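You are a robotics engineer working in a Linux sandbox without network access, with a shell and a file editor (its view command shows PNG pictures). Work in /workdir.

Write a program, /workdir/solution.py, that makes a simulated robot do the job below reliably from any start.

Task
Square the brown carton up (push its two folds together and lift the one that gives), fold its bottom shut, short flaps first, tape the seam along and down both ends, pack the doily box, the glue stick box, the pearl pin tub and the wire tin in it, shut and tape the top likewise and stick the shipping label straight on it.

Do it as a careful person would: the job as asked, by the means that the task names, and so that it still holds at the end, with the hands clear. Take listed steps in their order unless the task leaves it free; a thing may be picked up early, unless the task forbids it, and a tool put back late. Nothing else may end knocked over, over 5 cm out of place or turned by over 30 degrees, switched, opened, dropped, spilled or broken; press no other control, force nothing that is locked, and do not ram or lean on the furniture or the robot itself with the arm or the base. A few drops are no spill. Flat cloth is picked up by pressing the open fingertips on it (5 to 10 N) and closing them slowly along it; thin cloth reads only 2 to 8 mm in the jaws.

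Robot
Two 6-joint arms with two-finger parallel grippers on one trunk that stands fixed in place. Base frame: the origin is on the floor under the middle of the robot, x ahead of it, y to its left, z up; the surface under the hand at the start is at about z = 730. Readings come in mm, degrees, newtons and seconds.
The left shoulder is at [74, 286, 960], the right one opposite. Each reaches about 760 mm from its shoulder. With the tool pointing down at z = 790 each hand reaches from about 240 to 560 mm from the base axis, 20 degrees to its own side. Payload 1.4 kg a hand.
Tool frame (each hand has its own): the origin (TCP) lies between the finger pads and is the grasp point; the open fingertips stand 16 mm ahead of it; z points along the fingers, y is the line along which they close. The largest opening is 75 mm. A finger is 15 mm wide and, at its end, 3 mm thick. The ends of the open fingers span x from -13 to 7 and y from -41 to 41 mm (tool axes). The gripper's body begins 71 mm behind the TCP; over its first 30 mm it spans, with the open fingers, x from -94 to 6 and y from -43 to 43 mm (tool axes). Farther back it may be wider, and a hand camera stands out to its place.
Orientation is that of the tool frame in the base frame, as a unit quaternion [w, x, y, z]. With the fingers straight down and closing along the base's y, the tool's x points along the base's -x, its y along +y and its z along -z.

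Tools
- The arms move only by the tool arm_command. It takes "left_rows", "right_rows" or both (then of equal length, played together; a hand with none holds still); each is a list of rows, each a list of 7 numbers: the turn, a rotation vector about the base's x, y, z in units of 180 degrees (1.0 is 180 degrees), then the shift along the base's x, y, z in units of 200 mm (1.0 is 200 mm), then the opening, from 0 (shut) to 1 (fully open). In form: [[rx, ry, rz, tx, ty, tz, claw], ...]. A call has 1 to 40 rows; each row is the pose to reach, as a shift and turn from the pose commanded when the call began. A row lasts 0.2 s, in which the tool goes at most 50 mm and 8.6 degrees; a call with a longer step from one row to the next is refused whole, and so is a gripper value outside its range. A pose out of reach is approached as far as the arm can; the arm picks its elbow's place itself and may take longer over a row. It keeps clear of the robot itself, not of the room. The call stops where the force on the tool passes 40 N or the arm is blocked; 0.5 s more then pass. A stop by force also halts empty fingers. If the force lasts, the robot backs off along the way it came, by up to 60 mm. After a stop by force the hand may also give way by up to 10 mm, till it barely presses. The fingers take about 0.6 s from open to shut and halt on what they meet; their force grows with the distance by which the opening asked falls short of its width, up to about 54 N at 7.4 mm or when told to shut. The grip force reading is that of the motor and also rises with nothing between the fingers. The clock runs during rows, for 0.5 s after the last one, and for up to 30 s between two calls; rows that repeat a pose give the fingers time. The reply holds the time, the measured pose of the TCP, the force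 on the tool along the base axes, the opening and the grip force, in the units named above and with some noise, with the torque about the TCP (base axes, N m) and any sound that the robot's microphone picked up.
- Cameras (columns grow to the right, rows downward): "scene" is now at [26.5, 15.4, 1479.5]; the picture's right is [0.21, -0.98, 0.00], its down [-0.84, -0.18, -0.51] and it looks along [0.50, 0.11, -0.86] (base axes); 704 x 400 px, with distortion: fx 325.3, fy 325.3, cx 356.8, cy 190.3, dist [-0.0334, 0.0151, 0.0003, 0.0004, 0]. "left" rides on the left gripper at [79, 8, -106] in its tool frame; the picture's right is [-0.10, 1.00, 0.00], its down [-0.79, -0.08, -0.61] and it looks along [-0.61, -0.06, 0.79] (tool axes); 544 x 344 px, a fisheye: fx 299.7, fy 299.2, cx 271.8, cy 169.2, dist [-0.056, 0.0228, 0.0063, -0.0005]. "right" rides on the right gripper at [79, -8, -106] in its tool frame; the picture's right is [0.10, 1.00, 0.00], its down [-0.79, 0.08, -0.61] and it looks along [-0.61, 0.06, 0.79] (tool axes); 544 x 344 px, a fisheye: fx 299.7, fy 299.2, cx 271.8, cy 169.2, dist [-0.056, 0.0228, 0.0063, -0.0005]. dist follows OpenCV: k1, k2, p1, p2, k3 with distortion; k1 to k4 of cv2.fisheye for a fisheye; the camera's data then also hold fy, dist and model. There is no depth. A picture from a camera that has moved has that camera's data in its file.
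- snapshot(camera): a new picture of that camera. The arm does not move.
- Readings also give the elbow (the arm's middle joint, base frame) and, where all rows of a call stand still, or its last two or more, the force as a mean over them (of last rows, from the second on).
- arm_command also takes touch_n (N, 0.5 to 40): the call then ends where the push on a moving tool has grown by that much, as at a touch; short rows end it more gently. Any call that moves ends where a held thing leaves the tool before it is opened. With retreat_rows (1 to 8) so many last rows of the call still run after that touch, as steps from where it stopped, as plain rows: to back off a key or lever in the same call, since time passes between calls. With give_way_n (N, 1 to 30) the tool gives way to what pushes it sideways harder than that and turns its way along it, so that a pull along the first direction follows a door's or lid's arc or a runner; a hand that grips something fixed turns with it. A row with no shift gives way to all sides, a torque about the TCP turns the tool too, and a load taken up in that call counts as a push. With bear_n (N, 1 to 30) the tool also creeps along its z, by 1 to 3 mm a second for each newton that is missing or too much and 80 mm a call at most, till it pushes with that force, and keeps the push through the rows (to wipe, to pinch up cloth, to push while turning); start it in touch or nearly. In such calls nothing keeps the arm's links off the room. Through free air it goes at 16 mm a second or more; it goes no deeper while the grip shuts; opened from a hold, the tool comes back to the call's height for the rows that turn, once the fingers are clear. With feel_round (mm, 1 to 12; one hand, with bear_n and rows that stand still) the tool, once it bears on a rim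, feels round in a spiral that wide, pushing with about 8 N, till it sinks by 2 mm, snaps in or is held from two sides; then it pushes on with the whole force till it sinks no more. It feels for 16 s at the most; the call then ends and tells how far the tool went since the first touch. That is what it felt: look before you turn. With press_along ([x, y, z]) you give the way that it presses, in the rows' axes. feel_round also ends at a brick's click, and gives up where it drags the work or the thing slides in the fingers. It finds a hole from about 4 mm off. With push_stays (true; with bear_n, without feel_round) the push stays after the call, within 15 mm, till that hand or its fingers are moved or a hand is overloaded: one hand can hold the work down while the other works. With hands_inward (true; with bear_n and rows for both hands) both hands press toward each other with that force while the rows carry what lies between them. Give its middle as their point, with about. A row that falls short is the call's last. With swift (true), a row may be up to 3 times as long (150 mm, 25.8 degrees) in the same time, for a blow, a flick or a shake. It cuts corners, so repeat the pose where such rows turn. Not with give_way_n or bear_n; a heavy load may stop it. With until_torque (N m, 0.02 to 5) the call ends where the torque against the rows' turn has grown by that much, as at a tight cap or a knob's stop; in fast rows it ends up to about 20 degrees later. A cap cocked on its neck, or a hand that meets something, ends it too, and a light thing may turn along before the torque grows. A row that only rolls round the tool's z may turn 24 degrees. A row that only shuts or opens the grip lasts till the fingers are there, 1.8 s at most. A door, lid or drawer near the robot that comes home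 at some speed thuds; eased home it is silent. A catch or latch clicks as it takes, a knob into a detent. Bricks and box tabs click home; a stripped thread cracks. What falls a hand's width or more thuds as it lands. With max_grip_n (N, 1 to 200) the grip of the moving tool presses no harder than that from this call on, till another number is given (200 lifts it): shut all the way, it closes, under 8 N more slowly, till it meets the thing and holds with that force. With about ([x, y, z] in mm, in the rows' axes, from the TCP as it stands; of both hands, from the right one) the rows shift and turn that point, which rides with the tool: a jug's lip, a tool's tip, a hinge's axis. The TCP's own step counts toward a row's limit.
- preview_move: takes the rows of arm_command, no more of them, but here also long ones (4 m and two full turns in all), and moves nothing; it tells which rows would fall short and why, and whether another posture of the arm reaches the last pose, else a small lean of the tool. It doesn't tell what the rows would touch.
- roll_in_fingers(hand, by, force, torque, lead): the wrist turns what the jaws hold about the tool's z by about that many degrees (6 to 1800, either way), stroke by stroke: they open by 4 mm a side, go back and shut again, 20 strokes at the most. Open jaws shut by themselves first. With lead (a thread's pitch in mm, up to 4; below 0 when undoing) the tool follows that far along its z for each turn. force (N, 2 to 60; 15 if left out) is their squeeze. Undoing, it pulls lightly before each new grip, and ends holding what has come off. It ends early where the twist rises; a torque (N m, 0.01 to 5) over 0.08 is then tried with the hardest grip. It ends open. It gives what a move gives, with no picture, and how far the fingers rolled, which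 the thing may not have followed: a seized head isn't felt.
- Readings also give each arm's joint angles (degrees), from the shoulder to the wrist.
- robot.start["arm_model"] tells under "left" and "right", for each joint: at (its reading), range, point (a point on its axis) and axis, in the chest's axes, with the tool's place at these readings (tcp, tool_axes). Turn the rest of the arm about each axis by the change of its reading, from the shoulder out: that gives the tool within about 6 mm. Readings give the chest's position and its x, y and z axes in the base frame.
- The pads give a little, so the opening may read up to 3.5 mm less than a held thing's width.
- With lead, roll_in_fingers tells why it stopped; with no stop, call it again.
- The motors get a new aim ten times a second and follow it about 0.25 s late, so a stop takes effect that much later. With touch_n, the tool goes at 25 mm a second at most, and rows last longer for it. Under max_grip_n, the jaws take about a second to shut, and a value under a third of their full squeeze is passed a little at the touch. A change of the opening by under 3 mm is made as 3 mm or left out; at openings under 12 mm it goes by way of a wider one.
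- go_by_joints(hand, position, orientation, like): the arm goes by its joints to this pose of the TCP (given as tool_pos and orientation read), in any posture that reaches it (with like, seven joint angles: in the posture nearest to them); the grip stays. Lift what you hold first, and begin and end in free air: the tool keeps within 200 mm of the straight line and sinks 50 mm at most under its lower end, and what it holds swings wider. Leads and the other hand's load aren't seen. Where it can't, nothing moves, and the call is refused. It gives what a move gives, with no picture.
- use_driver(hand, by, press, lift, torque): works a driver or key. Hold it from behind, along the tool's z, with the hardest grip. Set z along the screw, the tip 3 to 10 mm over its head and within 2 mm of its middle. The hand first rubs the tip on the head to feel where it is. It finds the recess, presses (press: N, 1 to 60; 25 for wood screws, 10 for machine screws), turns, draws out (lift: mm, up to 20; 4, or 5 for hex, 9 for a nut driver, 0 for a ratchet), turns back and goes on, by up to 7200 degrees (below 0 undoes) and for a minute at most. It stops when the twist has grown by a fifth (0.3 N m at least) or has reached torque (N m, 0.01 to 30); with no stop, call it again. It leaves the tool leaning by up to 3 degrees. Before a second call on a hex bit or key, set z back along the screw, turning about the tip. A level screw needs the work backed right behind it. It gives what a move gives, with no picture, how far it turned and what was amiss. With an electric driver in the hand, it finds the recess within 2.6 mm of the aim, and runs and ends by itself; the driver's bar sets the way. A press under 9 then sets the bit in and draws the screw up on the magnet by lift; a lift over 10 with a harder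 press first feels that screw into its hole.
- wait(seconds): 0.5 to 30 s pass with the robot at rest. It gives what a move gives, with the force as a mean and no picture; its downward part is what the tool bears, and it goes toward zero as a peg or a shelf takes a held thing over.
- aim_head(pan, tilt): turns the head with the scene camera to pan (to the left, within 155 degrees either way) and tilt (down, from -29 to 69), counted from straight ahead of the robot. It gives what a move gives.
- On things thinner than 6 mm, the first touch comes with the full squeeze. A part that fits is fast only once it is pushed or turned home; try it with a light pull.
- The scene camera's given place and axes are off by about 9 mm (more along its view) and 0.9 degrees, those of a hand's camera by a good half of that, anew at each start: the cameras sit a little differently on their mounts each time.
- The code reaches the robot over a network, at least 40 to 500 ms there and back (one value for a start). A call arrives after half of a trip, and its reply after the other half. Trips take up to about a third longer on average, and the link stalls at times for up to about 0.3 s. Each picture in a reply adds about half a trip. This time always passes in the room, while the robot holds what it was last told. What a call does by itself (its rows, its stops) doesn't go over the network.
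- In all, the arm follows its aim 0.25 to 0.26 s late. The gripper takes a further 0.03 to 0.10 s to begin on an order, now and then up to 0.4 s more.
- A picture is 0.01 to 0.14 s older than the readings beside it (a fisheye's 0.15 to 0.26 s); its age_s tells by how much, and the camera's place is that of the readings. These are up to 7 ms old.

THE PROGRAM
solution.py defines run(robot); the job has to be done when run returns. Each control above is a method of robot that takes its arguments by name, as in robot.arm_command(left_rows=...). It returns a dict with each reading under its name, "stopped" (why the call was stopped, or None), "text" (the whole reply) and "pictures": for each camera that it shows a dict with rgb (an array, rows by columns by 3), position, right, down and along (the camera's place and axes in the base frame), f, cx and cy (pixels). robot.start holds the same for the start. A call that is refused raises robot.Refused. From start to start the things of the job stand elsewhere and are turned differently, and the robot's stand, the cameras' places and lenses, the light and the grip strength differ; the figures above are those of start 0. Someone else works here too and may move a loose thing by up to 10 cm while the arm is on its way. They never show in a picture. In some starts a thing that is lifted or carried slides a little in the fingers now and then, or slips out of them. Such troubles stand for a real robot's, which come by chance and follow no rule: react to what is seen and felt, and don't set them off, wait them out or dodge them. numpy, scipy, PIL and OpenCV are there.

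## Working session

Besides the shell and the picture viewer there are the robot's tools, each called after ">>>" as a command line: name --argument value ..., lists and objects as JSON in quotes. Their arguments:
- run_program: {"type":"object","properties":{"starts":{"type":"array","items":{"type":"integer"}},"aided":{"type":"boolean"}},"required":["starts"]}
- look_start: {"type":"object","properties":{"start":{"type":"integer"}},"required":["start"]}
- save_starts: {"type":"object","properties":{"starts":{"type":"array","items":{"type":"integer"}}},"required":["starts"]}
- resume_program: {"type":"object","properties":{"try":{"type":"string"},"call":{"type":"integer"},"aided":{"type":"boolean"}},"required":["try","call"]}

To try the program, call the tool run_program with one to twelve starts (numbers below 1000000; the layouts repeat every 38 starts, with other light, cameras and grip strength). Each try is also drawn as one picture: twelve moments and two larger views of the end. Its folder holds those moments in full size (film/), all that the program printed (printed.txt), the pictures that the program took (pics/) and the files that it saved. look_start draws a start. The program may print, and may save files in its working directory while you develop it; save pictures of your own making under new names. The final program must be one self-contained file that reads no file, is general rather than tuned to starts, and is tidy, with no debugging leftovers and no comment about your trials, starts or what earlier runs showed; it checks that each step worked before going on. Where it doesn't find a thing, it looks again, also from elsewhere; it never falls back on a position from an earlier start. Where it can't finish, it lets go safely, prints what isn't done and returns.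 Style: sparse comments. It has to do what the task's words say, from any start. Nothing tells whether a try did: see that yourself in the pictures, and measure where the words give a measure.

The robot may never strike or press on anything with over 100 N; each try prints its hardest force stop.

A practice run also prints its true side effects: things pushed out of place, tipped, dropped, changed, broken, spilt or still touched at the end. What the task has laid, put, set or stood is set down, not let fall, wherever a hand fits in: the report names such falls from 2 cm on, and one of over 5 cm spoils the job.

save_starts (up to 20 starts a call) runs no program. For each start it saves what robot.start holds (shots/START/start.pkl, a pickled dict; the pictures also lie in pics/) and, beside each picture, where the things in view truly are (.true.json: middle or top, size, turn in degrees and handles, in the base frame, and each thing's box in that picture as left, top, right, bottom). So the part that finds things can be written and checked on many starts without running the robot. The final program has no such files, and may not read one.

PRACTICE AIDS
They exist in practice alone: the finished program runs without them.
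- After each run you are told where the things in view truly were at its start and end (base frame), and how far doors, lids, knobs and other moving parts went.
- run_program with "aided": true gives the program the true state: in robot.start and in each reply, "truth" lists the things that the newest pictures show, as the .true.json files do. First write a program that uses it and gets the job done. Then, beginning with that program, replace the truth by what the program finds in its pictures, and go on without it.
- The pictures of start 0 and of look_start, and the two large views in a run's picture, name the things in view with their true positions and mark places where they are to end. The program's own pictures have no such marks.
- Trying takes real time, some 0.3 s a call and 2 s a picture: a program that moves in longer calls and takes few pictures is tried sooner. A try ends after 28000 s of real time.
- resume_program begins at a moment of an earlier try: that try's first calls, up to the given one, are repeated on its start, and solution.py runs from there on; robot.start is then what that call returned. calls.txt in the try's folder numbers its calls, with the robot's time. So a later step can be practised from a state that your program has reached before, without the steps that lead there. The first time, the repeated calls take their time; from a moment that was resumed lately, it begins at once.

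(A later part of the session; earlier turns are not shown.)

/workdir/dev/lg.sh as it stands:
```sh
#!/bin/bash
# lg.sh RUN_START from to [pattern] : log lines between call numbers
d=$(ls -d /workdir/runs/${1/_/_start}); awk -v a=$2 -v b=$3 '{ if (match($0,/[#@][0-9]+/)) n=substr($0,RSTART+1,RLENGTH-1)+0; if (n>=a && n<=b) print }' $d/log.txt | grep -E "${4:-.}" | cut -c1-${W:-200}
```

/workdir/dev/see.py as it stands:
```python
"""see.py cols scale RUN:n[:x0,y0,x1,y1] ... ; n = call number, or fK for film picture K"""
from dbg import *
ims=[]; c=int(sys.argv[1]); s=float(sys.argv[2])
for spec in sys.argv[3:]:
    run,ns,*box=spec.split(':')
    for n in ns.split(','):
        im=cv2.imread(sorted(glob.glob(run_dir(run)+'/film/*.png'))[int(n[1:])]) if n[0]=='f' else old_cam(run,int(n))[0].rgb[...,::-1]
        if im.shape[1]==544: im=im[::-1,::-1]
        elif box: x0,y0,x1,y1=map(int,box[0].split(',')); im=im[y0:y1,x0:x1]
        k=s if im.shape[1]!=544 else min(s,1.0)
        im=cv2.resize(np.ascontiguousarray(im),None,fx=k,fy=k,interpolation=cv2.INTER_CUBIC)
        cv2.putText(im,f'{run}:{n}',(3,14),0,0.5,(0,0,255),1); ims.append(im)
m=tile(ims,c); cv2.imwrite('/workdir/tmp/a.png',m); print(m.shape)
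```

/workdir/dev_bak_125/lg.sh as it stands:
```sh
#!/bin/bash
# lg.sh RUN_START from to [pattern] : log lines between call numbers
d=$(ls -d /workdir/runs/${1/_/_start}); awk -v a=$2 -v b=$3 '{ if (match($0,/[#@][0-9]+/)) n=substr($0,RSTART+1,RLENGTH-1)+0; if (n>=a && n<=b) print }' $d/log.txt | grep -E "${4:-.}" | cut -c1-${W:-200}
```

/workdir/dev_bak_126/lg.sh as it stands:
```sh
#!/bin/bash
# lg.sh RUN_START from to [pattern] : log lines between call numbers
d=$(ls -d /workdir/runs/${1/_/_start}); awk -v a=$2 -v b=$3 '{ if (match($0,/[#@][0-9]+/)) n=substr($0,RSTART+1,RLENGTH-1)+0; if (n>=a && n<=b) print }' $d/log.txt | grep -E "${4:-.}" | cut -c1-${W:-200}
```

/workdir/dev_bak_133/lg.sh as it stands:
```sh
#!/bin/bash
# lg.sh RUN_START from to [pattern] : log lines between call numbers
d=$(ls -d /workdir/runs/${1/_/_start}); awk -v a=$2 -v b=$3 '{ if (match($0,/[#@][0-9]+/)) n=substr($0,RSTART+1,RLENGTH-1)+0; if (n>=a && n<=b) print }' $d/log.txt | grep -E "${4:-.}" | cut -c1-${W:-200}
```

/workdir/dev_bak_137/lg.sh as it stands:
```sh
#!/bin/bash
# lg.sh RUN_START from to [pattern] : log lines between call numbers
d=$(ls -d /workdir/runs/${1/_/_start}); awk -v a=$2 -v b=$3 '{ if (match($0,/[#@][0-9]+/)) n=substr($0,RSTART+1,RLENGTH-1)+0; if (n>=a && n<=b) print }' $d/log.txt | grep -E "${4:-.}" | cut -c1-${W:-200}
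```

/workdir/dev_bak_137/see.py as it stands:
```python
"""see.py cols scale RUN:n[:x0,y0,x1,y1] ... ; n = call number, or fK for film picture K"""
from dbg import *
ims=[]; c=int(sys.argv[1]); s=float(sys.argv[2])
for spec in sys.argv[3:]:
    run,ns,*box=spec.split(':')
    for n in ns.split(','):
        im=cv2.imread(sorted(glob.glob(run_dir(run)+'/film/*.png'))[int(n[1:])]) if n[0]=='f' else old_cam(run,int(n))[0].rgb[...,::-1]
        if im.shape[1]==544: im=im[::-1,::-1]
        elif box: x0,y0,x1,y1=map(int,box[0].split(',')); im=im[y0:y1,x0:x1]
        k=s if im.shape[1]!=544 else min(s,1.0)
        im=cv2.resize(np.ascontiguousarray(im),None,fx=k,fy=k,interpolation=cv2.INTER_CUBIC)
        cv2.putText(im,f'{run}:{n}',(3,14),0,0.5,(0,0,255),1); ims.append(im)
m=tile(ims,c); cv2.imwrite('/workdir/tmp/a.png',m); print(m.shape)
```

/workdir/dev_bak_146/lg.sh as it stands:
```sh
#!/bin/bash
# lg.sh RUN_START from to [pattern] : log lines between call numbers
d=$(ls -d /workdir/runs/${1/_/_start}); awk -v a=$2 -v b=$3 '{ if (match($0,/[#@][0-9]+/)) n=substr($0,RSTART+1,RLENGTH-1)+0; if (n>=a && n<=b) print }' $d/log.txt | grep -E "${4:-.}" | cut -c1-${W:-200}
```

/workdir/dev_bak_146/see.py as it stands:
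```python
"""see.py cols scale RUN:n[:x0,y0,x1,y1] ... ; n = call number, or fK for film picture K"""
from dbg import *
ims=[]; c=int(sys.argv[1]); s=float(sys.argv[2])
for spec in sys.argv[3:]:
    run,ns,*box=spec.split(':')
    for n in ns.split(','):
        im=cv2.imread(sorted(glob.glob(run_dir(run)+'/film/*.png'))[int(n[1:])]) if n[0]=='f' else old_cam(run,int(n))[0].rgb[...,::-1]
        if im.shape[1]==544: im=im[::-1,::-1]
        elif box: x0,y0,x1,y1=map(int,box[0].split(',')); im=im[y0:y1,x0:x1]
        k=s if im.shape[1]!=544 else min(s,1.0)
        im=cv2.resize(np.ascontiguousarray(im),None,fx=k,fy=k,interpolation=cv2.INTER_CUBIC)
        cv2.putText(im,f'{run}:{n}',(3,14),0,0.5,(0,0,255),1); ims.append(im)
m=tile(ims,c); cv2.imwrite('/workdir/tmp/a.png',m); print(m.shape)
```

```bash
cd /workdir/dev; W=190 ./lg.sh 150_7006 215 340 | cut -c1-190 | head -150
```

```text
  #215 pick:76<take:64 {'max_grip_n': 18} L [643.1 322.5 764.9] F[2.8 0.2 2.6] o39.4   
  #216 pick:82<take:64  L [642.8 321.5 788.4] F[ 5.8  0.4 -1.4] o39.4   
@216 spot (array([556., 320., 730.]), 2.3321280476112882, 25) 0.3s
  #217 set_down:132<relocate:151  L [557.1 318.4 786.2] F[ 1.9 -0.4 -0.7] o39.4   
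  #218 set_down:133<relocate:151 {'touch_n': 6} L [559.3 317.8 764.9] F[ 0.9 -0.1  1.7] o39.4  stopped in row 7 (left hand): touch [line] 
  #219 set_down:134<relocate:151 {'max_grip_n': 200} L [559.2 317.9 764.8] F[0.3 1.1 0. ] o62.4   
  #220 set_down:137<relocate:151  L [560.1 319.2 883.2] F[-0.1 -0.3 -1. ] o62.4   
  #221 relocate:152<make_way:96  L [ 283.7  417.  1006.1] F[1.2 1.8 0.6] o62.4   
  #223 take_gun:81<park:168  R [ 340.9 -348.9  810.9] F[-1.1  0.2  1. ] o69.8   
  #224 view:37<confirm:128 {'seconds': 0.5} L [ 283.7  416.5 1005.6] F[-0.3  0.2 -0.6] o62.4 R [ 339.8 -348.6  810.3] F[ 0.5 -1.3  0.8] o69.8   
!! #225 Upset the tape gun has moved confirm:137<take_gun:82
@225 confirm tape gun the tape gun has moved err [ 69.4 -17.2] -16.1
  #226 withdraw:26<attempt:18 {'seconds': 1.5} L [ 283.7  416.6 1005.7] F[-1.5 -0.8 -0.5] o62.4 R [ 339.7 -348.6  810.2] F[ 0.4 -0.1 -0.4] o69.8   
  #227 withdraw:37<attempt:18 {'max_grip_n': 200} L [ 284.   416.9 1006.1] F[0.8 0.  0.8] o74.5 R [ 337.8 -348.   809.6] F[ 1.4 -0.5 -0.7] o74.9   
  #228 withdraw:38<attempt:18  L [ 284.   416.9 1006. ] F[-0.2  0.5  0.6] o74.5 R [ 345.4 -352.9  862.3] F[-0.6 -0.3 -1. ] o74.9   
  #229 withdraw:40<attempt:18  R [ 264.5 -452.6 1001.8] F[ 1.4 -1.4  1.7] o74.9   
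@231 locate tape gun worth 0.52 [ 384.2 -304.2   -2.8] err [168.2  -3.2] 19.2 0.2s
@231 locate upturned tape gun worth 0.16 [ 373.1 -281.7   26.6] err [157.1  19.3] 48.6 0.1s
@231 parking ((array([ 293. , -337.2,  730. ]), 64), (array([-60., -17.,   1.]), array([[-0.9,  0. ,  0.4],
       [ 0. ,  1. ,  0. ],
       [-0.4,  0. , -0.9]]))) 0.8s
@232 locate doily box worth 0.95 [539.9 208.  168.7] err [-3.1  5. ] 0.7 0.0s
@232 locate glue stick box worth 0.90 [ 560.   322.8 -177.4] err [-4.   5.8] 0.6 0.1s
@232 locate pearl pin tub worth 0.00 [0. 0. 0.] err [-446.  305.] 0.0 0.0s
@233 locate pearl pin tub worth 0.00 [0. 0. 0.] err [-446.  305.] 0.0 0.0s
@235 locate pearl pin tub worth 0.00 [0. 0. 0.] err [-446.  305.] 0.0 0.0s
@237 locate pearl pin tub worth 0.42 [ 254.2 -312.1    0. ] err [-191.8   -7.1] 0.0 0.0s
  #238 find:118<survey:109  R [ 230.  -333.7  982.3] F[-0.4 -0.6 -0.3] o74.9   
  #239 view:37<find:119 {'seconds': 0.5} L [ 283.9  416.9 1005.9] F[-0.4  0.8  0.7] o74.5 R [ 230.1 -333.6  982.3] F[-1.2  0.   0.1] o74.9   
@240 locate pearl pin tub worth 0.36 [ 184.1 -301.2    0. ] err [-261.9    3.8] 0.0 0.0s
  #241 find:118<survey:109  R [ 331.2 -232.7  986.3] F[-1.7 -0.6 -1.6] o74.9   
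  #242 view:37<find:119 {'seconds': 0.5} L [ 283.9  416.9 1005.9] F[-0.1  1.1 -0.9] o74.5 R [ 331.4 -232.5  986.4] F[-0.5  0.3 -0.2] o74.9   
@243 locate pearl pin tub worth 0.71 [ 159.8 -301.7    0. ] err [-286.2    3.3] 0.0 0.0s
  #244 find:121<survey:109  R [ 266.2 -451.4 1003.1] F[-0.7  1.2 -0.6] o74.9   
@245 locate wire tin worth 0.86 [ 494.  -429.6    0. ] err [1.  2.4] 0.0 0.0s
  #246 take_gun:81<park:168  R [ 326.3 -321.6  820.8] F[-0.8 -0.4  1.4] o71.0   
  #247 view:37<confirm:128 {'seconds': 0.5} L [ 283.9  416.8 1005.9] F[ 0.4 -0.4  0. ] o74.5 R [ 325.8 -321.3  819.7] F[-0.4  0.5  1.2] o71.0   
!! #248 Upset the tape gun has moved confirm:137<take_gun:82
@248 confirm tape gun the tape gun has moved err [168.2  -3.2] 19.2
  #249 withdraw:26<attempt:18 {'seconds': 1.5} L [ 283.9  416.8 1005.9] F[-0.7 -0.4  0. ] o74.5 R [ 325.8 -321.3  819.7] F[0.  0.3 0.3] o71.0   
  #250 withdraw:37<attempt:18 {'max_grip_n': 200} L [ 283.9  416.9 1005.9] F[-0.6  0.4  0.5] o74.5 R [ 326.5 -321.6  819.8] F[-0.7 -0.1  0. ] o74.9   
  #251 withdraw:38<attempt:18  L [ 283.9  416.8 1005.9] F[-0.3  0.3  0. ] o74.5 R [ 314.3 -321.   872.2] F[ 0.2 -0.4  0. ] o74.9   
  #252 withdraw:40<attempt:18  R [ 265.  -452.5 1002.8] F[-1.8  1.4 -2. ] o74.9   
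@255 locate tape gun worth 0.52 [ 382.5 -303.4   -2.4] err [166.5  -2.4] 19.6 0.2s
@255 locate upturned tape gun worth 0.16 [ 372.9 -281.1   26.6] err [156.9  19.9] 48.6 0.1s
@255 parking ((array([ 293. , -337.2,  730. ]), 64), (array([-60., -17.,   1.]), array([[-0.9,  0. ,  0.4],
       [ 0. ,  1. ,  0. ],
       [-0.4,  0. , -0.9]]))) 0.8s
@256 locate doily box worth 0.95 [540.  208.  169.2] err [-3.  5.] 1.2 0.0s
@256 locate glue stick box worth 0.90 [ 561.2  323.  -176.5] err [-2.8  6. ] 1.5 0.0s
@256 locate pearl pin tub worth 0.00 [0. 0. 0.] err [-446.  305.] 0.0 0.0s
@257 locate pearl pin tub worth 0.00 [0. 0. 0.] err [-446.  305.] 0.0 0.0s
@259 locate pearl pin tub worth 0.44 [ 251.8 -322.4    0. ] err [-194.2  -17.4] 0.0 0.0s
@261 locate pearl pin tub worth 0.42 [ 252.8 -312.6    0. ] err [-193.2   -7.6] 0.0 0.0s
  #262 find:118<survey:109  R [ 227.9 -335.   980.7] F[0.1 0.3 1.3] o74.9   
  #263 view:37<find:119 {'seconds': 0.5} L [ 283.6  417.2 1006. ] F[0.2 0.3 0. ] o74.5 R [ 227.7 -334.6  980.6] F[1.3 0.3 0.7] o74.9   
@264 locate pearl pin tub worth 0.35 [ 185.1 -300.9    0. ] err [-260.9    4.1] 0.0 0.0s
  #265 find:118<survey:109  R [ 331.5 -234.3  986.9] F[ 2.  -0.2  0.9] o74.9   
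  #266 view:37<find:119 {'seconds': 0.5} L [ 283.6  417.2 1006. ] F[-0.1 -0.2  1. ] o74.5 R [ 331.2 -233.9  986.6] F[ 1.7 -0.1  0.6] o74.9   
@267 locate pearl pin tub worth 0.71 [ 160.6 -300.3    0. ] err [-285.4    4.7] 0.0 0.0s
  #268 find:121<survey:109  R [ 266.9 -450.7 1003. ] F[-0.2  2.2 -0.9] o74.9   
@269 locate wire tin worth 0.85 [ 493.4 -429.7    0. ] err [0.4 2.3] 0.0 0.0s
  #270 take_gun:81<park:168  R [ 323.5 -320.9  823.1] F[-0.7  0.1  1. ] o71.0   
  #271 view:37<confirm:128 {'seconds': 0.5} L [ 283.6  417.2 1006. ] F[-0.1  0.  -0.1] o74.5 R [ 323.4 -320.9  823. ] F[-0.4 -0.3  0.2] o71.0   
@272 confirm tape gun  err [166.5  -2.4] 19.6
  #273 take_gun:84<park:168 {'touch_n': 15} R [ 328.7 -322.8  767.7] F[1.1 0.3 1.3] o56.2   
  #274 take_gun:85<park:168 {'touch_n': 15} R [ 323.8 -322.2  765.2] F[ 2.2 -0.8 -0.5] o56.2   
  #275 take_gun:88<park:168 {'max_grip_n': 200} R [ 321.7 -322.3  764.3] F[-0.8 -0.4 -0.3] o0.0   
!! #275 Upset the gun's handle isn't in the fingers take_gun:90<park:168
  #276 withdraw:26<attempt:18 {'seconds': 1.5} L [ 283.6  417.2 1006. ] F[ 0.2 -0.5 -0.2] o74.5 R [ 321.7 -322.3  764.3] F[-0.6 -0.1  0.2] o0.0   
  #277 withdraw:37<attempt:18 {'max_grip_n': 200} L [ 283.6  417.2 1006. ] F[-0.4 -0.6 -0.1] o74.5 R [ 322.1 -322.5  764.5] F[-0.6  0.   0.4] o12.1   
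  #278 withdraw:38<attempt:18  L [ 283.6  417.2 1006. ] F[0.9 0.4 0.5] o74.5 R [ 311.4 -321.   816.9] F[-1.2 -0.3 -1.5] o12.1   
  #279 withdraw:40<attempt:18  R [ 265.6 -450.7 1005.1] F[-1.5  1.2  0. ] o12.1   
@282 locate tape gun worth 0.50 [ 380.5 -303.4   -3.6] err [172.5  -3.4] 23.4 0.1s
@282 locate upturned tape gun worth 0.10 [ 364.9 -282.5   28. ] err [156.9  17.5] 55.0 0.1s
@284 locate tape gun worth 0.50 [ 379.5 -303.    -2. ] err [171.5  -3. ] 25.0 0.1s
@284 locate upturned tape gun worth 0.08 [ 362.4 -284.3   28.2] err [154.4  15.7] 55.2 0.1s
@284 parking ((array([ 293. , -337.2,  730. ]), 64), (array([-60., -17.,   1.]), array([[-0.9,  0. ,  0.4],
       [ 0. ,  1. ,  0. ],
       [-0.4,  0. , -0.9]]))) 0.8s
@286 locate doily box worth 0.95 [541.6 208.1 168.7] err [-1.4  5.1] 0.7 0.0s
@286 locate glue stick box worth 0.90 [558.6 322.5   2.8] err [-5.4  5.5] 0.8 0.0s
@286 locate pearl pin tub worth 0.00 [0. 0. 0.] err [-446.  305.] 0.0 0.0s
@287 locate pearl pin tub worth 0.00 [0. 0. 0.] err [-446.  305.] 0.0 0.0s
@289 locate pearl pin tub worth 0.46 [ 243.8 -317.4    0. ] err [-202.2  -12.4] 0.0 0.0s
@291 locate pearl pin tub worth 0.42 [ 247.3 -311.8    0. ] err [-198.7   -6.8] 0.0 0.0s
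  #292 find:118<survey:109  R [ 229.4 -334.9  981. ] F[0.3 0.  0.2] o74.9   
  #293 view:37<find:119 {'seconds': 0.5} L [ 283.6  417.2 1006. ] F[-0.3  0.  -0.5] o74.5 R [ 229.  -334.8  980.5] F[-1.6 -1.3  0. ] o74.9   
@294 locate pearl pin tub worth 0.00 [0. 0. 0.] err [-446.  305.] 0.0 0.0s
  #295 find:118<survey:109  R [ 332.1 -232.8  986.2] F[ 1.5 -0.2  0.6] o74.9   
  #296 view:37<find:119 {'seconds': 0.5} L [ 283.6  417.2 1006. ] F[-0.1  0.5  0.3] o74.5 R [ 331.9 -232.6  986. ] F[0.7 0.4 0.6] o74.9   
@297 locate pearl pin tub worth 0.65 [ 154.  -295.5    0. ] err [-292.     9.5] 0.0 0.0s
  #298 find:121<survey:109  R [ 266.2 -451.8 1002.5] F[0.2 0.  0.4] o74.9   
@299 locate wire tin worth 0.86 [ 493.4 -429.5    0. ] err [0.4 2.5] 0.0 0.0s
  #300 take_gun:81<park:168  R [ 319.3 -320.7  822.2] F[-0.1  0.2  1. ] o71.0   
  #301 view:37<confirm:128 {'seconds': 0.5} L [ 283.6  417.2 1006. ] F[-0.1 -0.2 -0.3] o74.5 R [ 319.1 -320.5  821.1] F[-0.6 -0.2  0.1] o71.0   
@302 confirm tape gun  err [171.5  -3. ] 25.0
  #303 take_gun:84<park:168 {'touch_n': 15} R [ 321.9 -322.9  766. ] F[ 0.4 -0.3  1.5] o55.0   
  #304 take_gun:88<park:168 {'max_grip_n': 200} R [ 321.9 -322.9  765.3] F[ 0.3 -0.2 -0.3] o0.0   
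!! #304 Upset the gun's handle isn't in the fingers take_gun:90<park:168
  #305 withdraw:26<attempt:18 {'seconds': 1.5} L [ 283.6  417.2 1006. ] F[ 0.   0.3 -0.5] o74.5 R [ 321.9 -322.9  765.3] F[-0.3  0.2 -0.4] o0.0   
  #306 withdraw:37<attempt:18 {'max_grip_n': 200} L [ 283.6  417.2 1006. ] F[0.2 0.5 0.3] o74.5 R [ 321.9 -322.9  765.3] F[ 1.2  0.6 -0.2] o12.1   
  #307 withdraw:38<attempt:18  L [ 283.6  417.2 1006. ] F[0.3 0.4 0.7] o74.5 R [ 311.  -322.4  818.3] F[-1.2  0.  -0.4] o12.1   
  #308 withdraw:40<attempt:18  R [ 264.4 -453.4 1004.1] F[-0.4  1.8 -1.9] o12.1   
@311 locate tape gun worth 0.49 [ 381.  -302.8   -2.6] err [173.   -2.8] 24.4 0.1s
@311 locate upturned tape gun worth 0.11 [ 367.5 -282.9   26.9] err [159.5  17.1] 53.9 0.1s
@313 locate tape gun worth 0.50 [ 379.9 -302.1   -2. ] err [171.9  -2.1] 25.0 0.1s
@313 locate upturned tape gun worth 0.07 [ 363.  -289.1   27. ] err [155.   10.9] 54.0 0.1s
@313 parking ((array([ 293. , -337.2,  730. ]), 64), (array([-60., -17.,   1.]), array([[-0.9,  0. ,  0.4],
       [ 0. ,  1. ,  0. ],
       [-0.4,  0. , -0.9]]))) 0.7s
@315 locate doily box worth 0.95 [540.9 208.  168.7] err [-2.1  5. ] 0.7 0.0s
@315 locate glue stick box worth 0.91 [ 560.4  322.7 -176.9] err [-3.6  5.7] 1.1 0.0s
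@315 locate pearl pin tub worth 0.00 [0. 0. 0.] err [-446.  305.] 0.0 0.0s
@316 locate pearl pin tub worth 0.00 [0. 0. 0.] err [-446.  305.] 0.0 0.0s
@318 locate pearl pin tub worth 0.47 [ 244.6 -318.1    0. ] err [-201.4  -13.1] 0.0 0.0s
@320 locate pearl pin tub worth 0.00 [0. 0. 0.] err [-446.  305.] 0.0 0.0s
  #321 find:118<survey:109  R [ 228.5 -334.8  980.6] F[ 0.7 -0.3  1.1] o74.9   
  #322 view:37<find:119 {'seconds': 0.5} L [ 283.6  417.2 1006. ] F[-1.   0.8  0.2] o74.5 R [ 228.1 -334.5  980.5] F[-0.7 -0.2 -0.5] o74.9   
@323 locate pearl pin tub worth 0.00 [0. 0. 0.] err [-446.  305.] 0.0 0.0s
  #324 find:118<survey:109  R [ 332.2 -232.6  987.6] F[-0.8 -0.8 -1.1] o74.9   
  #325 view:37<find:119 {'seconds': 0.5} L [ 283.6  417.2 1006. ] F[ 0.   0.1 -0.5] o74.5 R [ 332.3 -232.5  987.4] F[-0.1 -0.3  0.3] o74.9   
@326 locate pearl pin tub worth 0.66 [ 153.3 -295.5    0. ] err [-292.7    9.5] 0.0 0.0s
  #327 find:121<survey:109  R [ 265.3 -450.4 1003.5] F[ 1.6 -0.9  0.8] o74.9   
@328 locate wire tin worth 0.86 [ 494.7 -429.9    0. ] err [1.7 2.1] 0.0 0.0s
  #329 take_gun:81<park:168  R [ 320.6 -319.   821.2] F[-1.4  1.3  1.2] o71.0   
  #330 view:37<confirm:128 {'seconds': 0.5} L [ 283.6  417.2 1006. ] F[ 0.4  0.8 -0.4] o74.5 R [ 320.4 -318.8  820.5] F[-0.1 -1.2  0.8] o71.0   
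@331 confirm tape gun  err [171.9  -2.1] 25.0
  #332 take_gun:84<park:168 {'touch_n': 15} R [ 322.4 -321.4  765.5] F[ 0.7 -0.3 -0.8] o55.0   
  #333 take_gun:88<park:168 {'max_grip_n': 200} R [ 322.1 -321.9  765. ] F[ 0.1 -0.4 -0.8] o0.0   
!! #333 Upset the gun's handle isn't in the fingers take_gun:90<park:168
  #334 withdraw:26<attempt:18 {'seconds': 1.5} L [ 283.6  417.2 1006. ] F[-0.5  1.4 -0.6] o74.5 R [ 322.1 -321.9  765. ] F[-0.3  0.6  0.9] o0.0   
  #335 withdraw:37<attempt:18 {'max_grip_n': 200} L [ 283.6  417.2 1006. ] F[ 0.1  1.1 -0.2] o74.5 R [ 321.6 -321.4  764.8] F[ 0.   0.5 -0.8] o12.1   
  #336 withdraw:38<attempt:18  L [ 283.6  417.2 1006. ] F[-0.4  0.  -0.4] o74.5 R [ 310.6 -321.5  817.8] F[ 0.4  1.  -0.4] o12.1   
  #337 withdraw:40<attempt:18  R [ 267.5 -451.3 1002.7] F[-1.6  1.1 -1.7] o12.1   
@340 locate tape gun worth 0.50 [ 379.4 -302.6   -2.4] err [171.4  -2.6] 24.6 0.1s
@340 locate upturned tape gun worth 0.10 [ 366.5 -282.7   26.6] err [158.5  17.3] 53.6 0.1s
```

```bash
cd /workdir/dev; python3 see.py 2 1.0 150_7006:230,243,247,339; W=190 ./lg.sh 150_7006 150 226 '@|==|!!' | head -40;  W=190 ./lg.sh 150_7006 339 400 '@|==|!!' | head -40
```

```text
@164 carton [413. -51.] -46.1 skew 84.3 [90. 90. 49. 56.] agree 0.69 err [-1.7  3.6] 0.9 -3.0 | c[360, -101, 846] y-47 t90 bbf=50 fbf=53 lbf=89 lw=87 rbf=91 0.2s
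== 4 getting the tape gun ready call 164 t308 | c[360, -101, 846] y-47 t90 bbf=50 fbf=53 lbf=89 lw=87 rbf=91
@165 locate tape gun worth 0.70 [ 285.4 -318.2  141.9] err [ 69.4 -17.2] -16.1 0.2s
@165 locate upturned tape gun worth 0.21 [ 338.1 -330.6   -1.6] err [122.1 -29.6] 20.4 0.1s
@165 parking ((array([ 293. , -337.2,  730. ]), 64), (array([-60., -17.,   1.]), array([[ 0.9, -0. ,  0.3],
@166 locate doily box worth 0.95 [598.9 165.1 122.4] err [-2.1  6.1] 0.4 0.0s
@166 locate glue stick box worth 0.89 [642.9 321.  -34.4] err [-3.1  7. ] 0.6 0.0s
@166 locate pearl pin tub worth 0.89 [ 380.3 -366.1    0. ] err [-0.7  2.9] 0.0 0.0s
@166 locate wire tin worth 0.86 [ 467.3 -403.     0. ] err [1.3 3. ] 0.0 0.0s
@167 locate pearl pin tub worth 0.89 [ 380.3 -366.2    0. ] err [-0.7  2.8] 0.0 0.0s
@170 confirm pearl pin tub  err [-1.1  2.3] 0.0
@174 spot (array([ 444., -304.,  730.]), -0.5669709778947282, 75) 0.2s
@181 locate wire tin worth 0.86 [ 466.6 -403.     0. ] err [0.6 3. ] 0.0 0.0s
@184 confirm wire tin  err [-0.2  2.2] 0.0
@188 spot (array([ 492., -432.,  730.]), -16.966559414759445, 25) 0.2s
@195 locate doily box worth 0.95 [598.5 165.  122.6] err [-2.5  6. ] 0.6 0.0s
@198 confirm doily box  err [1.2 3.9] 0.1
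@202 spot (array([540., 208., 730.]), -10.827075549349344, 25) 0.2s
@209 locate glue stick box worth 0.89 [642.7 320.9 -34.8] err [-3.3  6.9] 0.2 0.0s
@212 confirm glue stick box  err [-4.4  6.7] -0.0
@216 spot (array([556., 320., 730.]), 2.3321280476112882, 25) 0.3s
!! #225 Upset the tape gun has moved confirm:137<take_gun:82
@225 confirm tape gun the tape gun has moved err [ 69.4 -17.2] -16.1
@340 locate tape gun worth 0.50 [ 379.4 -302.6   -2.4] err [171.4  -2.6] 24.6 0.1s
@340 locate upturned tape gun worth 0.10 [ 366.5 -282.7   26.6] err [158.5  17.3] 53.6 0.1s
@342 locate tape gun worth 0.54 [ 203.3 -300.4  -24.2] err [-4.7 -0.4] 2.8 0.1s
@342 locate upturned tape gun worth 0.05 [ 358.5 -288.8   28. ] err [150.5  11.2] 55.0 0.1s
@342 drag_plan ('right', array([[-1.,  0.,  0.],
@344 locate doily box worth 0.95 [540.  207.7 169.1] err [-3.   4.7] 1.1 0.0s
@344 locate glue stick box worth 0.90 [ 561.1  322.7 -177.1] err [-2.9  5.7] 0.9 0.0s
@344 locate pearl pin tub worth 0.88 [ 445.1 -301.9    0. ] err [-0.9  3.1] 0.0 0.0s
@344 locate wire tin worth 0.85 [ 495. -430.    0.] err [2. 2.] 0.0 0.0s
@345 locate pearl pin tub worth 0.88 [ 444.8 -302.     0. ] err [-1.2  3. ] 0.0 0.0s
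@348 confirm pearl pin tub  err [-2.   2.3] 0.0
@352 spot (array([ 428., -496.,  730.]), -28.015889746004568, 50) 0.2s
@359 locate wire tin worth 0.86 [ 494.7 -429.9    0. ] err [1.7 2.1] 0.0 0.0s
@362 confirm wire tin  err [0.6 2. ] 0.0
@366 spot (array([ 508., -480.,  730.]), -21.867530144235513, 25) 0.2s
@376 confirm tape gun  err [-3.3  0.2] 1.2
@389 locate tape gun worth 0.87 [ 391.3 -301.4  -25.4] err [0.3 1.6] 0.6 0.3s
@389 locate upturned tape gun worth 0.19 [ 441.8 -432.5  -82. ] err [  50.8 -129.5] -56.0 0.1s
@389 parking ((array([ 293. , -337.2,  730. ]), 64), (array([-60., -17.,   1.]), array([[-0.9,  0. ,  0.4],
@390 locate doily box worth 0.95 [540.  207.4 168.5] err [-3.   4.4] 0.5 0.0s
@390 locate glue stick box worth 0.90 [ 561.9  322.8 -177.2] err [-2.1  5.8] 0.8 0.0s
@390 locate pearl pin tub worth 0.89 [ 430.5 -493.5    0. ] err [0.5 3.5] 0.0 0.0s
@390 locate wire tin worth 0.84 [ 506.8 -477.5    0. ] err [2.8 2.5] 0.0 0.0s
@393 confirm tape gun  err [-1.5  1.7] 0.6Traceback (most recent call last):
  File "/workdir/dev/see.py", line 7, in <module>
    im=cv2.imread(sorted(glob.glob(run_dir(run)+'/film/*.png'))[int(n[1:])]) if n[0]=='f' else old_cam(run,int(n))[0].rgb[...,::-1]
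                                                                                               ~~~~~~~^^^^^^^^^^^^
  File "/workdir/dev/dbg.py", line 196, in old_cam
    d=run_dir(run); V=pickle.load(open(d+'/views.pkl','rb')); rec=V[n]
                                                                  ~^^^
KeyError: 230
```

```bash
cd /workdir/dev; cat shapes.py eyes.py
```

```text
from vision import *
from scipy.ndimage import binary_fill_holes, map_coordinates

CELL = 4.0
PALE = 0.3  # paper and walls are less brown than this
LIGHT_BLUE = vec(-0.08, 0.09)  # the table's colour, for a camera that shows it white
GRID = np.stack(np.meshgrid(np.arange(60, 960, CELL), np.arange(-720, 640, CELL), [TABLE], indexing='ij'), -1)[:, :, 0]


def block(x, y, length, width, low, high):
    edge = np.linspace(-0.5, 0.5, 5)
    ring = [(a, b) for a in edge for b in edge if max(abs(a), abs(b)) == 0.5]
    return np.array([(x + a * length, y + b * width, z) for a, b in ring for z in (low, high)])


def drum(x, y, radius, low, high):
    return np.array([vec(x, y, z) + heading(a) * radius for a in range(0, 360, 15) for z in (low, high)])


# The convex coloured parts of each thing, in its own frame.
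PARTS = {DOILIES: [('pink', block(0, 0, 105, 54, 0, 32))], GLUE: [('purple', block(0, 0, 108, 40, 0, 22))],
         TUB: [('teal', drum(0, 0, 26, 27, 35))], TIN: [('yellow', drum(0, 0, 25.5, 0, 26))],
         GUN: [('teal', drum(36.5, 10, 36.5, 55, 55)), ('teal', block(-90, -17, 127, 20, 11, 47))],
         UPTURNED_GUN: [('teal', np.minimum(drum(36.5, -10, 34, 54, 54), (99, -20, 99))), ('teal', block(-95, 17, 117, 19, 8, 42))],
         LABEL: [('white', block(0, 0, 76, 114, 75, 75))] * 2 + [('black', block(0, 26, 110, 108, 75, 75))],
         FLAT: [('card', block(70, 0, 347, 232, 0, 7))]}


def placed(name, x):
    T, at = turn(Z, x[2]).T, vec(x[0], x[1], TABLE)
    return [(colour, at + pts @ T) for colour, pts in PARTS[name]]


def climb(score, x, steps, finest):
    x, scale = np.array(x, float), 1.0
    best = score(x)
    while scale > finest:
        moved = False
        for step in np.diag(steps)[np.flatnonzero(steps)] * scale:
            for sign in (1, -1):
                while (value := score(x + sign * step)) > best + 1e-3:
                    x, best, moved = x + sign * step, value, True
        scale /= 1 if moved else 2
    return x


def table_tint(cams):
    """The colour of the bare table in one camera's pictures; None if they are overexposed."""
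    tints, clipped = [], []
    for cam in cams:
        px = np.stack(np.meshgrid(*(np.arange(0, n, 3) for n in cam.rgb.shape[1::-1])), -1)
        tint = chroma(cv2.blur(cam.rgb, (3, 3)))[::3, ::3]
        good = (cam.rays(px)[..., 2] < -0.2) & (np.abs(cam.on_plane(px, TABLE)[..., :2] - (450, -50)) < (220, 400)).all(2)
        good &= (cam.rgb[::3, ::3].mean(2) > 85) & (np.abs(tint).max(2) < 0.3)
        tints.append(tint[good])
        clipped.append(cam.rgb[::3, ::3, 2][good] > 252)
    if np.concatenate(clipped).mean() > 0.45:
        return None
    tint = np.vstack(tints)
    warmth = tint[:, 0] - tint[:, 1]
    return np.median(tint[warmth < np.percentile(warmth, 10) + 0.08], 0)


def unclipped(rgb):
    """The colours of an overexposed picture, counted from the table's: white is taken for table, and card gets its red back."""
    tint = chroma(rgb) - LIGHT_BLUE * np.clip((255 - rgb[..., :1]) / 30 + (255 - rgb[..., 2:]) / 50, 0, 1)
    card = (rgb[..., 0] > 250) & ((tint[..., 1] > -0.55) | (rgb[..., 1] < 238))
    tint[..., 0] = np.where(card, np.maximum(tint[..., 0], -0.72 * tint[..., 1]), tint[..., 0])
    return tint


def bluish(warmth, plain):
    """The plain pixels that are as cool as the table; the light's colour may drift across the picture."""
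    terms = np.stack([np.ones(warmth.shape), *np.meshgrid(*(np.linspace(-1, 1, n) for n in warmth.shape[::-1]))], -1)
    mask = plain & (warmth < 0.12)
    for _ in range(4):
        some = mask[::4, ::4]
        known = terms[::4, ::4][some]
        drift = np.linalg.solve(known.T @ known + 5 * np.eye(3), known.T @ warmth[::4, ::4][some])
        mask = plain & (warmth < np.clip(terms @ drift + 0.075, 0.12, 0.26))
    return mask


def cells(points):
    """The map's row and column of each point."""
    index = np.rint((points[..., :2] - GRID[0, 0, :2]) / CELL).astype(int)
    return tuple(np.moveaxis(np.clip(index, 0, np.array(GRID.shape[:2]) - 1), -1, 0))


def room_in(mask):
    """For each cell of a map, how far it lies inside the mask."""
    return cv2.distanceTransform(np.pad(mask, 1).astype(np.uint8), cv2.DIST_L2, 5)[1:-1, 1:-1] * CELL


class View:
    """The colours in a picture, counted from the table's, for laying outlines over them."""

    def __init__(self, cam, reference, backdrop=False):
        self.cam, self.backdrop = cam, backdrop
        self.tint = (unclipped(cam.rgb) if reference is None else chroma(cam.rgb) - reference).astype(np.float32)
        self.light = cam.rgb.mean(2, dtype=np.float32)
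        soft = cv2.blur(self.tint, (3, 3))
        warmth, plain = soft[..., 0] - soft[..., 1], (np.linalg.norm(soft, axis=2) < 0.2) & (self.light > 70)
        cool = plain & (warmth < 0.12)
        self.level = float(np.median(self.light[cool])) if cool.sum() > 500 else 180.0
        self.table = cool & (self.light > self.level / 2) | bluish(warmth, plain & (self.light > 0.72 * self.level))
        self.table &= (self.light < 249) | (reference is None)
        self.dark = (self.light < self.level * 0.55) & (np.linalg.norm(soft, axis=2) < 0.36)
        self.shares, self.sums = {}, {}
        cam.warmth = (self.tint[..., 0] - self.tint[..., 1]) / 0.78

    def share(self, colour):
        """How much of each pixel has this colour; print on it counts with it."""
        if colour not in self.shares:
            if colour in ('white', 'black'):
                share = np.clip((self.light / self.level - 0.6) / 0.5, 0, 1) * (np.linalg.norm(self.tint, axis=2) < 0.4)
                share = 1 - share if colour == 'black' else share * ~(self.table & (self.light < min(1.12 * self.level, 249)))
            else:
                value, floor = self.measure(colour)
                pale = PALE if colour == 'card' else 0.0
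                peak, low = (f(cv2.blur(value, (2, 2)), np.ones((5, 5))) for f in (cv2.dilate, cv2.erode))
                low = np.minimum(low, pale)
                share = np.clip((value - low) / (np.maximum(peak, floor) - low) * 1.5 - 0.25, 0, 1) * (peak > pale * 1.2)
            if colour != 'black':
                solid = cv2.morphologyEx((share > 0.5).astype(np.uint8), cv2.MORPH_CLOSE, np.ones((3, 3)))
                solid = solid if colour == 'white' else binary_fill_holes(solid).astype(np.uint8)
                share = np.maximum(share, cv2.erode(solid, np.ones((3, 3))))
            self.shares[colour] = share.astype(np.float32)
        return self.shares[colour]

    def measure(self, colour):
        """A value that is high on this colour, and the least that a clear patch of it has."""
        red, blue = self.tint[..., 0], self.tint[..., 1]
        lit = np.clip(self.light / 25 - 1, 0, 1)
        if colour == 'teal':
            glossy = np.minimum(-red - blue, 0.3) * (red < -0.03) * (self.light > 0.6 * self.level)
            return np.maximum(-red * lit, glossy), 0.3
        if colour == 'paper':
            return np.clip(0.62 - red + blue, 0, 0.3) * ~self.dark * (self.light > 0.8 * self.level), 0.3
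        magenta = np.maximum(0.8 * red + 0.6 * blue, 0) * lit
        warm = np.maximum(0.5 * red - 0.87 * blue, 0) * lit
        weight = (magenta if colour in ('pink', 'purple') else warm) ** 4
        core = cv2.blur(self.tint * weight[..., None], (5, 5)) / (cv2.blur(weight, (5, 5)) + 1e-9)[..., None]
        if colour in ('pink', 'purple'):
            hue = np.degrees(np.arctan2(core[..., 1] + 0.1, core[..., 0] - 0.08))
            low, high = (-8, 33) if colour == 'pink' else (33, 80)
            return magenta * (low < hue) * (hue < high) * ~(self.dark & (colour == 'pink')), 0.2
        hue, strength = np.degrees(np.arctan2(core[..., 1], core[..., 0])), np.linalg.norm(core, axis=2)
        yellow = (-95 < hue) & (hue < -68) & (strength > 0.5)
        if colour == 'yellow':
            return warm * yellow, 0.6
        brown = warm * (-85 < hue) * (hue < -38) * ~yellow * ~self.dark
        return (np.maximum(brown - 0.55, 0), 0.22) if colour == 'tape' else (np.minimum(brown, 0.5), 0.46)

    def inside(self, colour, pts):
        """Within the outline of a convex body: pixels of that colour, pixels that are surely not, and all."""
        if colour not in self.sums:
            share = self.share(colour)
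            bare = cv2.dilate(self.table.astype(np.uint8), np.ones((5, 5))) > 0
            against = (1 - share) * np.where(bare | (colour in ('white', 'black')), 1, np.where(self.dark, 0.05, 0.3))
            telling = np.logical_not(self.backdrop) if colour == 'card' else 1
            self.sums[colour] = [np.cumsum(np.pad(a * telling, 1), 1) for a in (share, against)]
        hull = cv2.convexHull(self.cam.project(pts).astype(np.float32))[:, 0].astype(float)
        hull = np.vstack([hull, hull[:1]])
        along = np.r_[0, np.cumsum(np.linalg.norm(np.diff(hull, axis=0), axis=1))]
        at = np.union1d(along, np.linspace(0, along[-1], int(min(along[-1] / 1.5, 600)) + 2))
        x, y = (np.interp(at, along, hull[:, k]) for k in (0, 1))
        dy, x, y = np.diff(y), (x[1:] + x[:-1]) / 2, (y[1:] + y[:-1]) / 2
        return vec(*(map_coordinates(a, [y + 1, x + 0.5], order=1, mode='nearest') @ dy for a in self.sums[colour]), x @ dy)

    def cover(self, parts):
        return sum(self.inside(colour, pts) for colour, pts in parts)

    def match(self, model, starts, steps, cost=lambda x: 0.0):
        """The x that puts the parts model(x) best on their colours."""
        def score(x):
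            right, wrong, _ = self.cover(model(x))
            return right - wrong - cost(x)

        rough = [climb(score, x, steps, 0.4) for x in sorted(starts, key=score)[-6:]]
        return climb(score, max(rough, key=score), np.array(steps) / 4, 0.1)

    def blobs(self, colour, height, least=25):
        """The patches of a colour: their place at this height and their pixel count."""
        count, _, stats, middles = cv2.connectedComponentsWithStats((self.share(colour) > 0.5).astype(np.uint8))
        return [(self.cam.on_plane(middles[k], TABLE + height), stats[k, 4]) for k in range(1, count)
                if stats[k, 4] >= least and self.cam.rays(middles[k])[2] < -0.1]

    def plan(self, picture, height=0.0):
        """The picture as a map of the plane at this height."""
        px = self.cam.project(GRID + Z * height).astype(np.float32)
        ahead = (GRID + Z * height - self.cam.p) @ self.cam.R[:, 2] > 30
        return cv2.remap(picture.astype(np.float32), px[..., 0], px[..., 1], cv2.INTER_LINEAR) * ahead

    def label_starts(self, allowed):
        """Where a white patch of the label's size has a dark rim on three sides and table around that, after how well it does."""
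        bright, plain = np.clip((self.light / self.level - 0.65) / 0.3, 0, 1), np.linalg.norm(self.tint, axis=2) < 0.45
        maps = self.plan(bright * plain, 75), self.plan((1 - bright) * plain, 75), self.plan(self.table, 75)
        near = GRID[:65, :65] - GRID[32, 32] + Z * TABLE
        best, open_to = [], allowed(GRID)
        for yaw in range(-180, 0, 10):
            feeder, label = (gaps(near, part[None]) for part in prisms(LABEL, 0 * Z, yaw))
            parts = label < -2, (label > 4) & (feeder < -4), (feeder > 8) & (feeder < 36) & (label > 8)
            paper, rim, around = (cv2.filter2D(plan, -1, part / part.sum()) for plan, part in zip(maps, parts))
            fit = paper * rim * np.minimum(around / 0.2, 1) * open_to
            best.append((fit.max(), *GRID.reshape(-1, 3)[fit.argmax(), :2], yaw))
        return max(best)[0], [max(best)[1:]]

    def worth(self, name, x):
        """From 0 to 1: how well the picture shows the thing at this place."""
        right, wrong, area = self.cover(placed(name, x))
        return (right + (area - right - wrong) / 4) / area

    def refine(self, name, starts):
        return self.match(lambda x: placed(name, x), starts, (6, 6, 0 if name in ROUND else 6))

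    def locate(self, name, allowed):
        """The likeliest place (x, y, yaw) of a thing on the table, after its worth."""
        if name == LABEL:
            worth, starts = self.label_starts(allowed)
            return worth, self.refine(name, starts)
        colour, pts = PARTS[name][0]
        middle = pts.mean(0)
        turns = (0,) if name in ROUND else range(0, 360, 8) if name in (GUN, UPTURNED_GUN) else range(-160, 0, 45)
        found = [(0.0, np.zeros(3))]
        for at, count in self.blobs(colour, middle[2]):
            starts = [vec(*(at - turn(Z, yaw) @ middle)[:2], yaw) for yaw in turns]
            if allowed(at) and 0.25 < count / self.inside(*placed(name, starts[0])[0])[2] < 1.9:
                x = self.refine(name, starts)
                explained = min(1, self.inside(*placed(name, x)[0])[0] / count * 1.15)
                found.append((self.worth(name, x) * explained ** 2, x))
        worth, x = max(found, key=lambda f: f[0])
        if name == FLAT and wrap(x[2]) > 0:
            x = x + vec(*(heading(x[2]) * WIDTH)[:2], 180)
        return worth, vec(*x[:2], wrap(x[2]))
from shapes import *

AHEAD = (0, 60)
HIDDEN = 190  # up to this x the robot's own plate hides the table from the head
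ARM_SPREAD = vec(1.2, 0.6, 1, 3, 2, 2, 9, 9, 4, 0.5, 0.5, 1)
LENS_SPREAD = {'scene': vec(9, 9, 12, 0.9, 0.9, 0.9), 'left': vec(5, 5, 6, 0.5, 0.5, 0.5), 'right': vec(5, 5, 6, 0.5, 0.5, 0.5)}
POSTURES = {
    'left': ((350, 140, 890, 20, -25, -40), (260, -90, 870, 10, 10, -45), (250, -90, 950, -5, 5, -20),
             (300, 90, 850, -60, 30, 0), (370, -120, 850, -80, 50, -10), (380, 140, 870, -80, 25, -15),
             (410, 30, 870, -85, -20, 40), (380, 20, 860, -65, 55, 30)),
    'right': ((360, -110, 850, 35, 55, 25), (330, -210, 880, 30, 10, 25), (260, 150, 920, -45, 35, 45),
              (280, 20, 920, -20, -15, 40), (250, -30, 970, -40, -15, 5), (285, -230, 940, -45, 15, 45),
              (400, -50, 860, -30, 50, 0), (330, -240, 940, 40, 0, -45))}
LEAST_WORTH = {GUN: 0.5, UPTURNED_GUN: 0.38, DOILIES: 0.42, GLUE: 0.42, TUB: 0.52, TIN: 0.55, LABEL: 0.75}
OPEN, SPRUNG, SHUT = (0, 0, 0, 0), (90, 90, 50, 50), (90, 90, 90, 90)


def place(x):
    return vec(x[0], x[1], TABLE), float(x[2])


def apart(a, b, period=360):
    """Between two places: the distance and the turn."""
    return vec(np.linalg.norm((a[0] - b[0])[:2]), abs(wrap(a[1] - b[1], period)))


class Eyes:
    def __init__(self, rig):
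        self.rig = rig
        self.head = None
        self.tints = {}
        self.places, self.lies, self.doubted = {}, {}, {}
        self.bare = self.extent = np.ones(GRID.shape[:2], bool)
        self.backdrop = False  # where the head's usual picture is brown without the carton

    def view(self, name):
        cam = self.rig.snap(name)
        if name not in self.tints:
            self.tints[name] = table_tint([cam])
        return View(cam, self.tints[name], self.backdrop if name == 'scene' and self.head == AHEAD else False)

    def look(self, way=AHEAD):
        if way != self.head:
            self.head = way
            self.rig.state = self.rig.robot.aim_head(pan=float(way[0]), tilt=float(way[1]))
        return self.view('scene')

    def on_table(self, points):
        beyond = cv2.distanceTransform((~self.extent).astype(np.uint8), cv2.DIST_L2, 5) * CELL
        near = beyond[cells(np.maximum(points, (HIDDEN, -999, 0)))] < 25
        return near & (np.abs(points[..., :2] - (520, -40)) < (430, 680)).all(-1)

    def blocks(self, *but):
        return np.vstack([prisms(self.lies.get(name, name), *at) for name, at in self.places.items() if name not in but])

    def map_table(self, view):
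        """Finds where the table is bare and how far it extends."""
        bare = (view.plan(view.table) > 0.5) & (GRID[..., 0] > HIDDEN)
        bare = cv2.morphologyEx(bare.astype(np.uint8), cv2.MORPH_OPEN, np.ones((3, 3)))
        _, patch = cv2.connectedComponents(bare)
        middle = np.bincount(patch[(np.abs(GRID[..., :2] - (450, -50)) < (170, 350)).all(2) & (bare > 0)])
        self.bare = np.isin(patch, np.flatnonzero(middle > 150))
        hull = cv2.convexHull(cv2.findNonZero(self.bare.astype(np.uint8)))
        self.extent = cv2.fillConvexPoly(np.zeros_like(bare), hull, 1) > 0
        glare = self.extent & (view.plan(view.light >= 245) > 0.5)
        self.bare = cv2.morphologyEx((self.bare | glare).astype(np.uint8), cv2.MORPH_CLOSE, np.ones((3, 3))) > 0

    def find_poster(self, view):
        """The largest pale patch on the table; its long near edge is the poster's foot."""
        brown = cv2.dilate((view.share('card') > 0.3).astype(np.uint8), np.ones((3, 3)))
        own = cv2.convexHull(view.cam.project(footprint(prisms(FLAT, *self.places[FLAT]) + (0, 0, 0, 50, 50, 0, 0))).astype(np.int32))
        self.backdrop = cv2.fillConvexPoly(brown, own, 0) > 0
        pale = view.plan((view.light > 0.8 * view.level) & ~view.table & (np.linalg.norm(view.tint, axis=2) < 0.36)) > 0.5
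        pale = cv2.morphologyEx((pale & (room_in(self.extent) > 8)).astype(np.uint8), cv2.MORPH_OPEN, np.ones((3, 3)))
        count, patch, stats, _ = cv2.connectedComponentsWithStats(pale)
        if count > 1 and stats[1:, 4].max() * CELL ** 2 > 15000:
            pts = GRID[patch == 1 + stats[1:, 4].argmax()]
            depth = {yaw: pts @ heading(yaw) - np.percentile(pts @ heading(yaw), 1) for yaw in range(-55, 56)}
            yaw = max(depth, key=lambda yaw: np.sum(np.abs(depth[yaw]) < 8))
            u, v = axes(yaw)
            foot = pts[np.abs(depth[yaw] - 6) < 10]
            self.places[POSTER] = u * (foot @ u).min() + v * ((foot @ v).min() + (foot @ v).max()) / 2 + Z * TABLE, yaw

    def note(self, view, name):
        """Looks for a thing in a picture and keeps its place and the way it lies."""
        def allowed(points):
            if name == TUB and GUN in self.places:  # the gun's hub looks like the tub's lid
                return self.on_table(points) & (gaps(points, prisms(self.lies[GUN], *self.places[GUN])) > -10)
            if name == LABEL:  # and white between the black fingers like the label
                hands = view.cam.on_plane(view.cam.project([p for p, _ in self.rig.aim.values()]), TABLE + 75)
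                clear = np.linalg.norm(points[..., None, :2] - hands[:, :2], axis=-1).min(-1) > 110
                return self.on_table(points) & clear & (points[..., 0] > HIDDEN + 40)
            return self.on_table(points)

        best = 0.0
        for lie in (name, *FALLEN.get(name, ())):
            worth, x = view.locate(lie, allowed)
            if best < 0.25 and worth - LEAST_WORTH.get(lie, 0.62) > best:
                best, self.places[name], self.lies[name] = worth - LEAST_WORTH.get(lie, 0.62), place(x), lie
        return best > 0

    def survey(self, names):
        view = self.look()
        self.map_table(view)
        for name in names:
            if name == POSTER:
                self.find_poster(view)
            elif not self.note(view, name):
                self.find(name)

    def find(self, name):
        """With the head first, then with the hands' cameras from above."""
        for way in (AHEAD, (30, 55), (-30, 55)):
            if self.note(self.look(way), name):
                return self.places[name]
        for h, side in (('left', 1), ('right', -1))[::1 if name in (DOILIES, GLUE, LABEL) else -1]:
            for x, y, yaw, pitch in ((230, 330, 0, -12), (330, 230, 90, 0), (260, 60, -10, -8), (400, 200, 0, 0)):
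                self.rig.follow({h: [(*self.rig.eased(h, vec(x, y * side, 985), down(yaw * side, pitch), 4), 75)]}, step=45)
                if found := self.note(self.view(h), name):
                    break
            self.rig.home(h)
            if found:
                return self.places[name]
        raise Stuck(f"the {name} can't be found")

    def confirm(self, h, name, trust=0.6):
        """Checks with a hand's camera that a thing is still at its place, and corrects that a little."""
        view = self.view(h)
        c, yaw = self.places[name]
        x = view.refine(self.lies[name], [vec(*c[:2], yaw)])
        right, wrong, area = view.cover(placed(self.lies[name], x)[:2 if name == LABEL else None])
        shift, turned = apart(place(x), (c, yaw))
        if right < 0.12 * area or wrong > (0.3 if self.lies[name] == name else 0.6) * right or shift > 16 or turned > 10:
            before, self.doubted[name] = self.doubted.get(name), (c, yaw)
            if before and max(apart(before, (c, yaw), 180)) < 6:  # the head has since seen it there again
                return c, yaw
            raise Upset(f'the {name} has moved')
        self.places[name] = place(vec(*c[:2], yaw) * (1 - trust) + x * trust)
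        return self.places[name]

    def calibrate(self):
        """Pictures of the flat carton from many postures tell where the hands and cameras truly are."""
        rig = self.rig
        c, yaw = self.find(FLAT)
        cams = [self.look(way).cam for way in ((-25, 55), (20, 66), AHEAD)]
        shift = np.clip(c + 70 * heading(yaw) - (380, -80, TABLE), (-5, -70, 0), (50, 60, 0))
        for h in HANDS:
            own = []
            for posture in POSTURES[h]:
                with suppress(Short):
                    rig.move(h, *rig.eased(h, posture[:3] + shift, down(*posture[3:]), 4), 75, step=45, spin=8)
                own.append(rig.snap(h))
            rig.home(h)
            self.tints[h] = table_tint(own)
            cams += [View(cam, self.tints[h]).cam for cam in own]
        if max(apart(self.find(FLAT), (c, yaw))) > 4:
            raise Upset('the carton has moved')
        self.solve(cams, c, yaw)

    def solve(self, cams, c, yaw):
        rig = self.rig
        names = ('scene', *HANDS)
        spread = np.concatenate([vec(30, 30, 10), *(LENS_SPREAD[n] for n in names), ARM_SPREAD, ARM_SPREAD])

        def split(x):
            return dict(zip(names, x[3:21].reshape(3, 6))), dict(zip(HANDS, x[21:].reshape(2, 12)))

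        def model(x):
            lens, arm = split(x)
            return (lying(c + vec(*x[:2], 0), yaw + x[2], 2.1),
                    [rig.viewpoint(cam, lens[cam.name], arm.get(cam.name)) for cam in cams])

        x, share = fit(cams, model, np.zeros(45), lambda x: x / spread, (80, 55, 35, 20, 12, 6, 3, 3))
        if share < 0.25:
            raise Upset("the pictures of the carton don't agree")
        rig.lens_error, arm = split(x)
        for h in HANDS:
            rig.kin[h].error = arm[h]
            rig.aim[h] = rig.kin[h].true(*rig.order[h])
        return x, share

    def carton(self, shape, guesses, loose=(), view=None):
        """Fits shape(c, yaw, skew, further values) to the head's picture.

        guesses: (c, yaw, skew) to begin from; loose: the further values as they are expected.
        Returns c, yaw, skew, these values and how well the outline agrees (0 to 1).
        """
        view = view or self.look()

        def model(x):
            return [('card', corners(shape(*place(x), x[3], *([x[4:]] if len(loose) else []))))]

        def cost(x):
            return np.sum((x[4:] - loose) ** 2) / 60 + 50 * max(0, 2 - x[3])

        starts = [vec(*c[:2], yaw, skew, *loose) for c, yaw, skew in guesses]
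        x = view.match(model, starts, (8, 8, 5, 6) + (0,) * len(loose), cost)
        if len(loose):
            x = view.match(model, [x], (2, 2, 1, 2) + (8,) * len(loose), cost)
        pts = model(x)[0][1]
        right, wrong, area = view.inside('card', pts)
        middle = pts.mean(0)
        spill = view.inside('card', middle + (pts - middle) * 1.15)[0] - right
        there = right > 0.25 * area and self.on_table(middle)
        return *place(x), x[3], x[4:], 1 - (wrong + spill) / (0.2 * area) if there else 0.0

    def expect(self, shape, c, yaw, skew, slack=12):
        """Checks, with the hands already near, that the carton is still at its place."""
        view = self.look()
        x = view.match(lambda x: [('card', corners(shape(*place(x), skew)))], [vec(*c[:2], yaw)], (6, 6, 3),
                       lambda x: 2 * np.hypot(*(x[:2] - c[:2])) + 2 * abs(x[2] - yaw))
        if (apart(place(x), (c, yaw)) > vec(slack, slack / 1.5)).any():
            raise Upset('the carton has moved')
        return x
```

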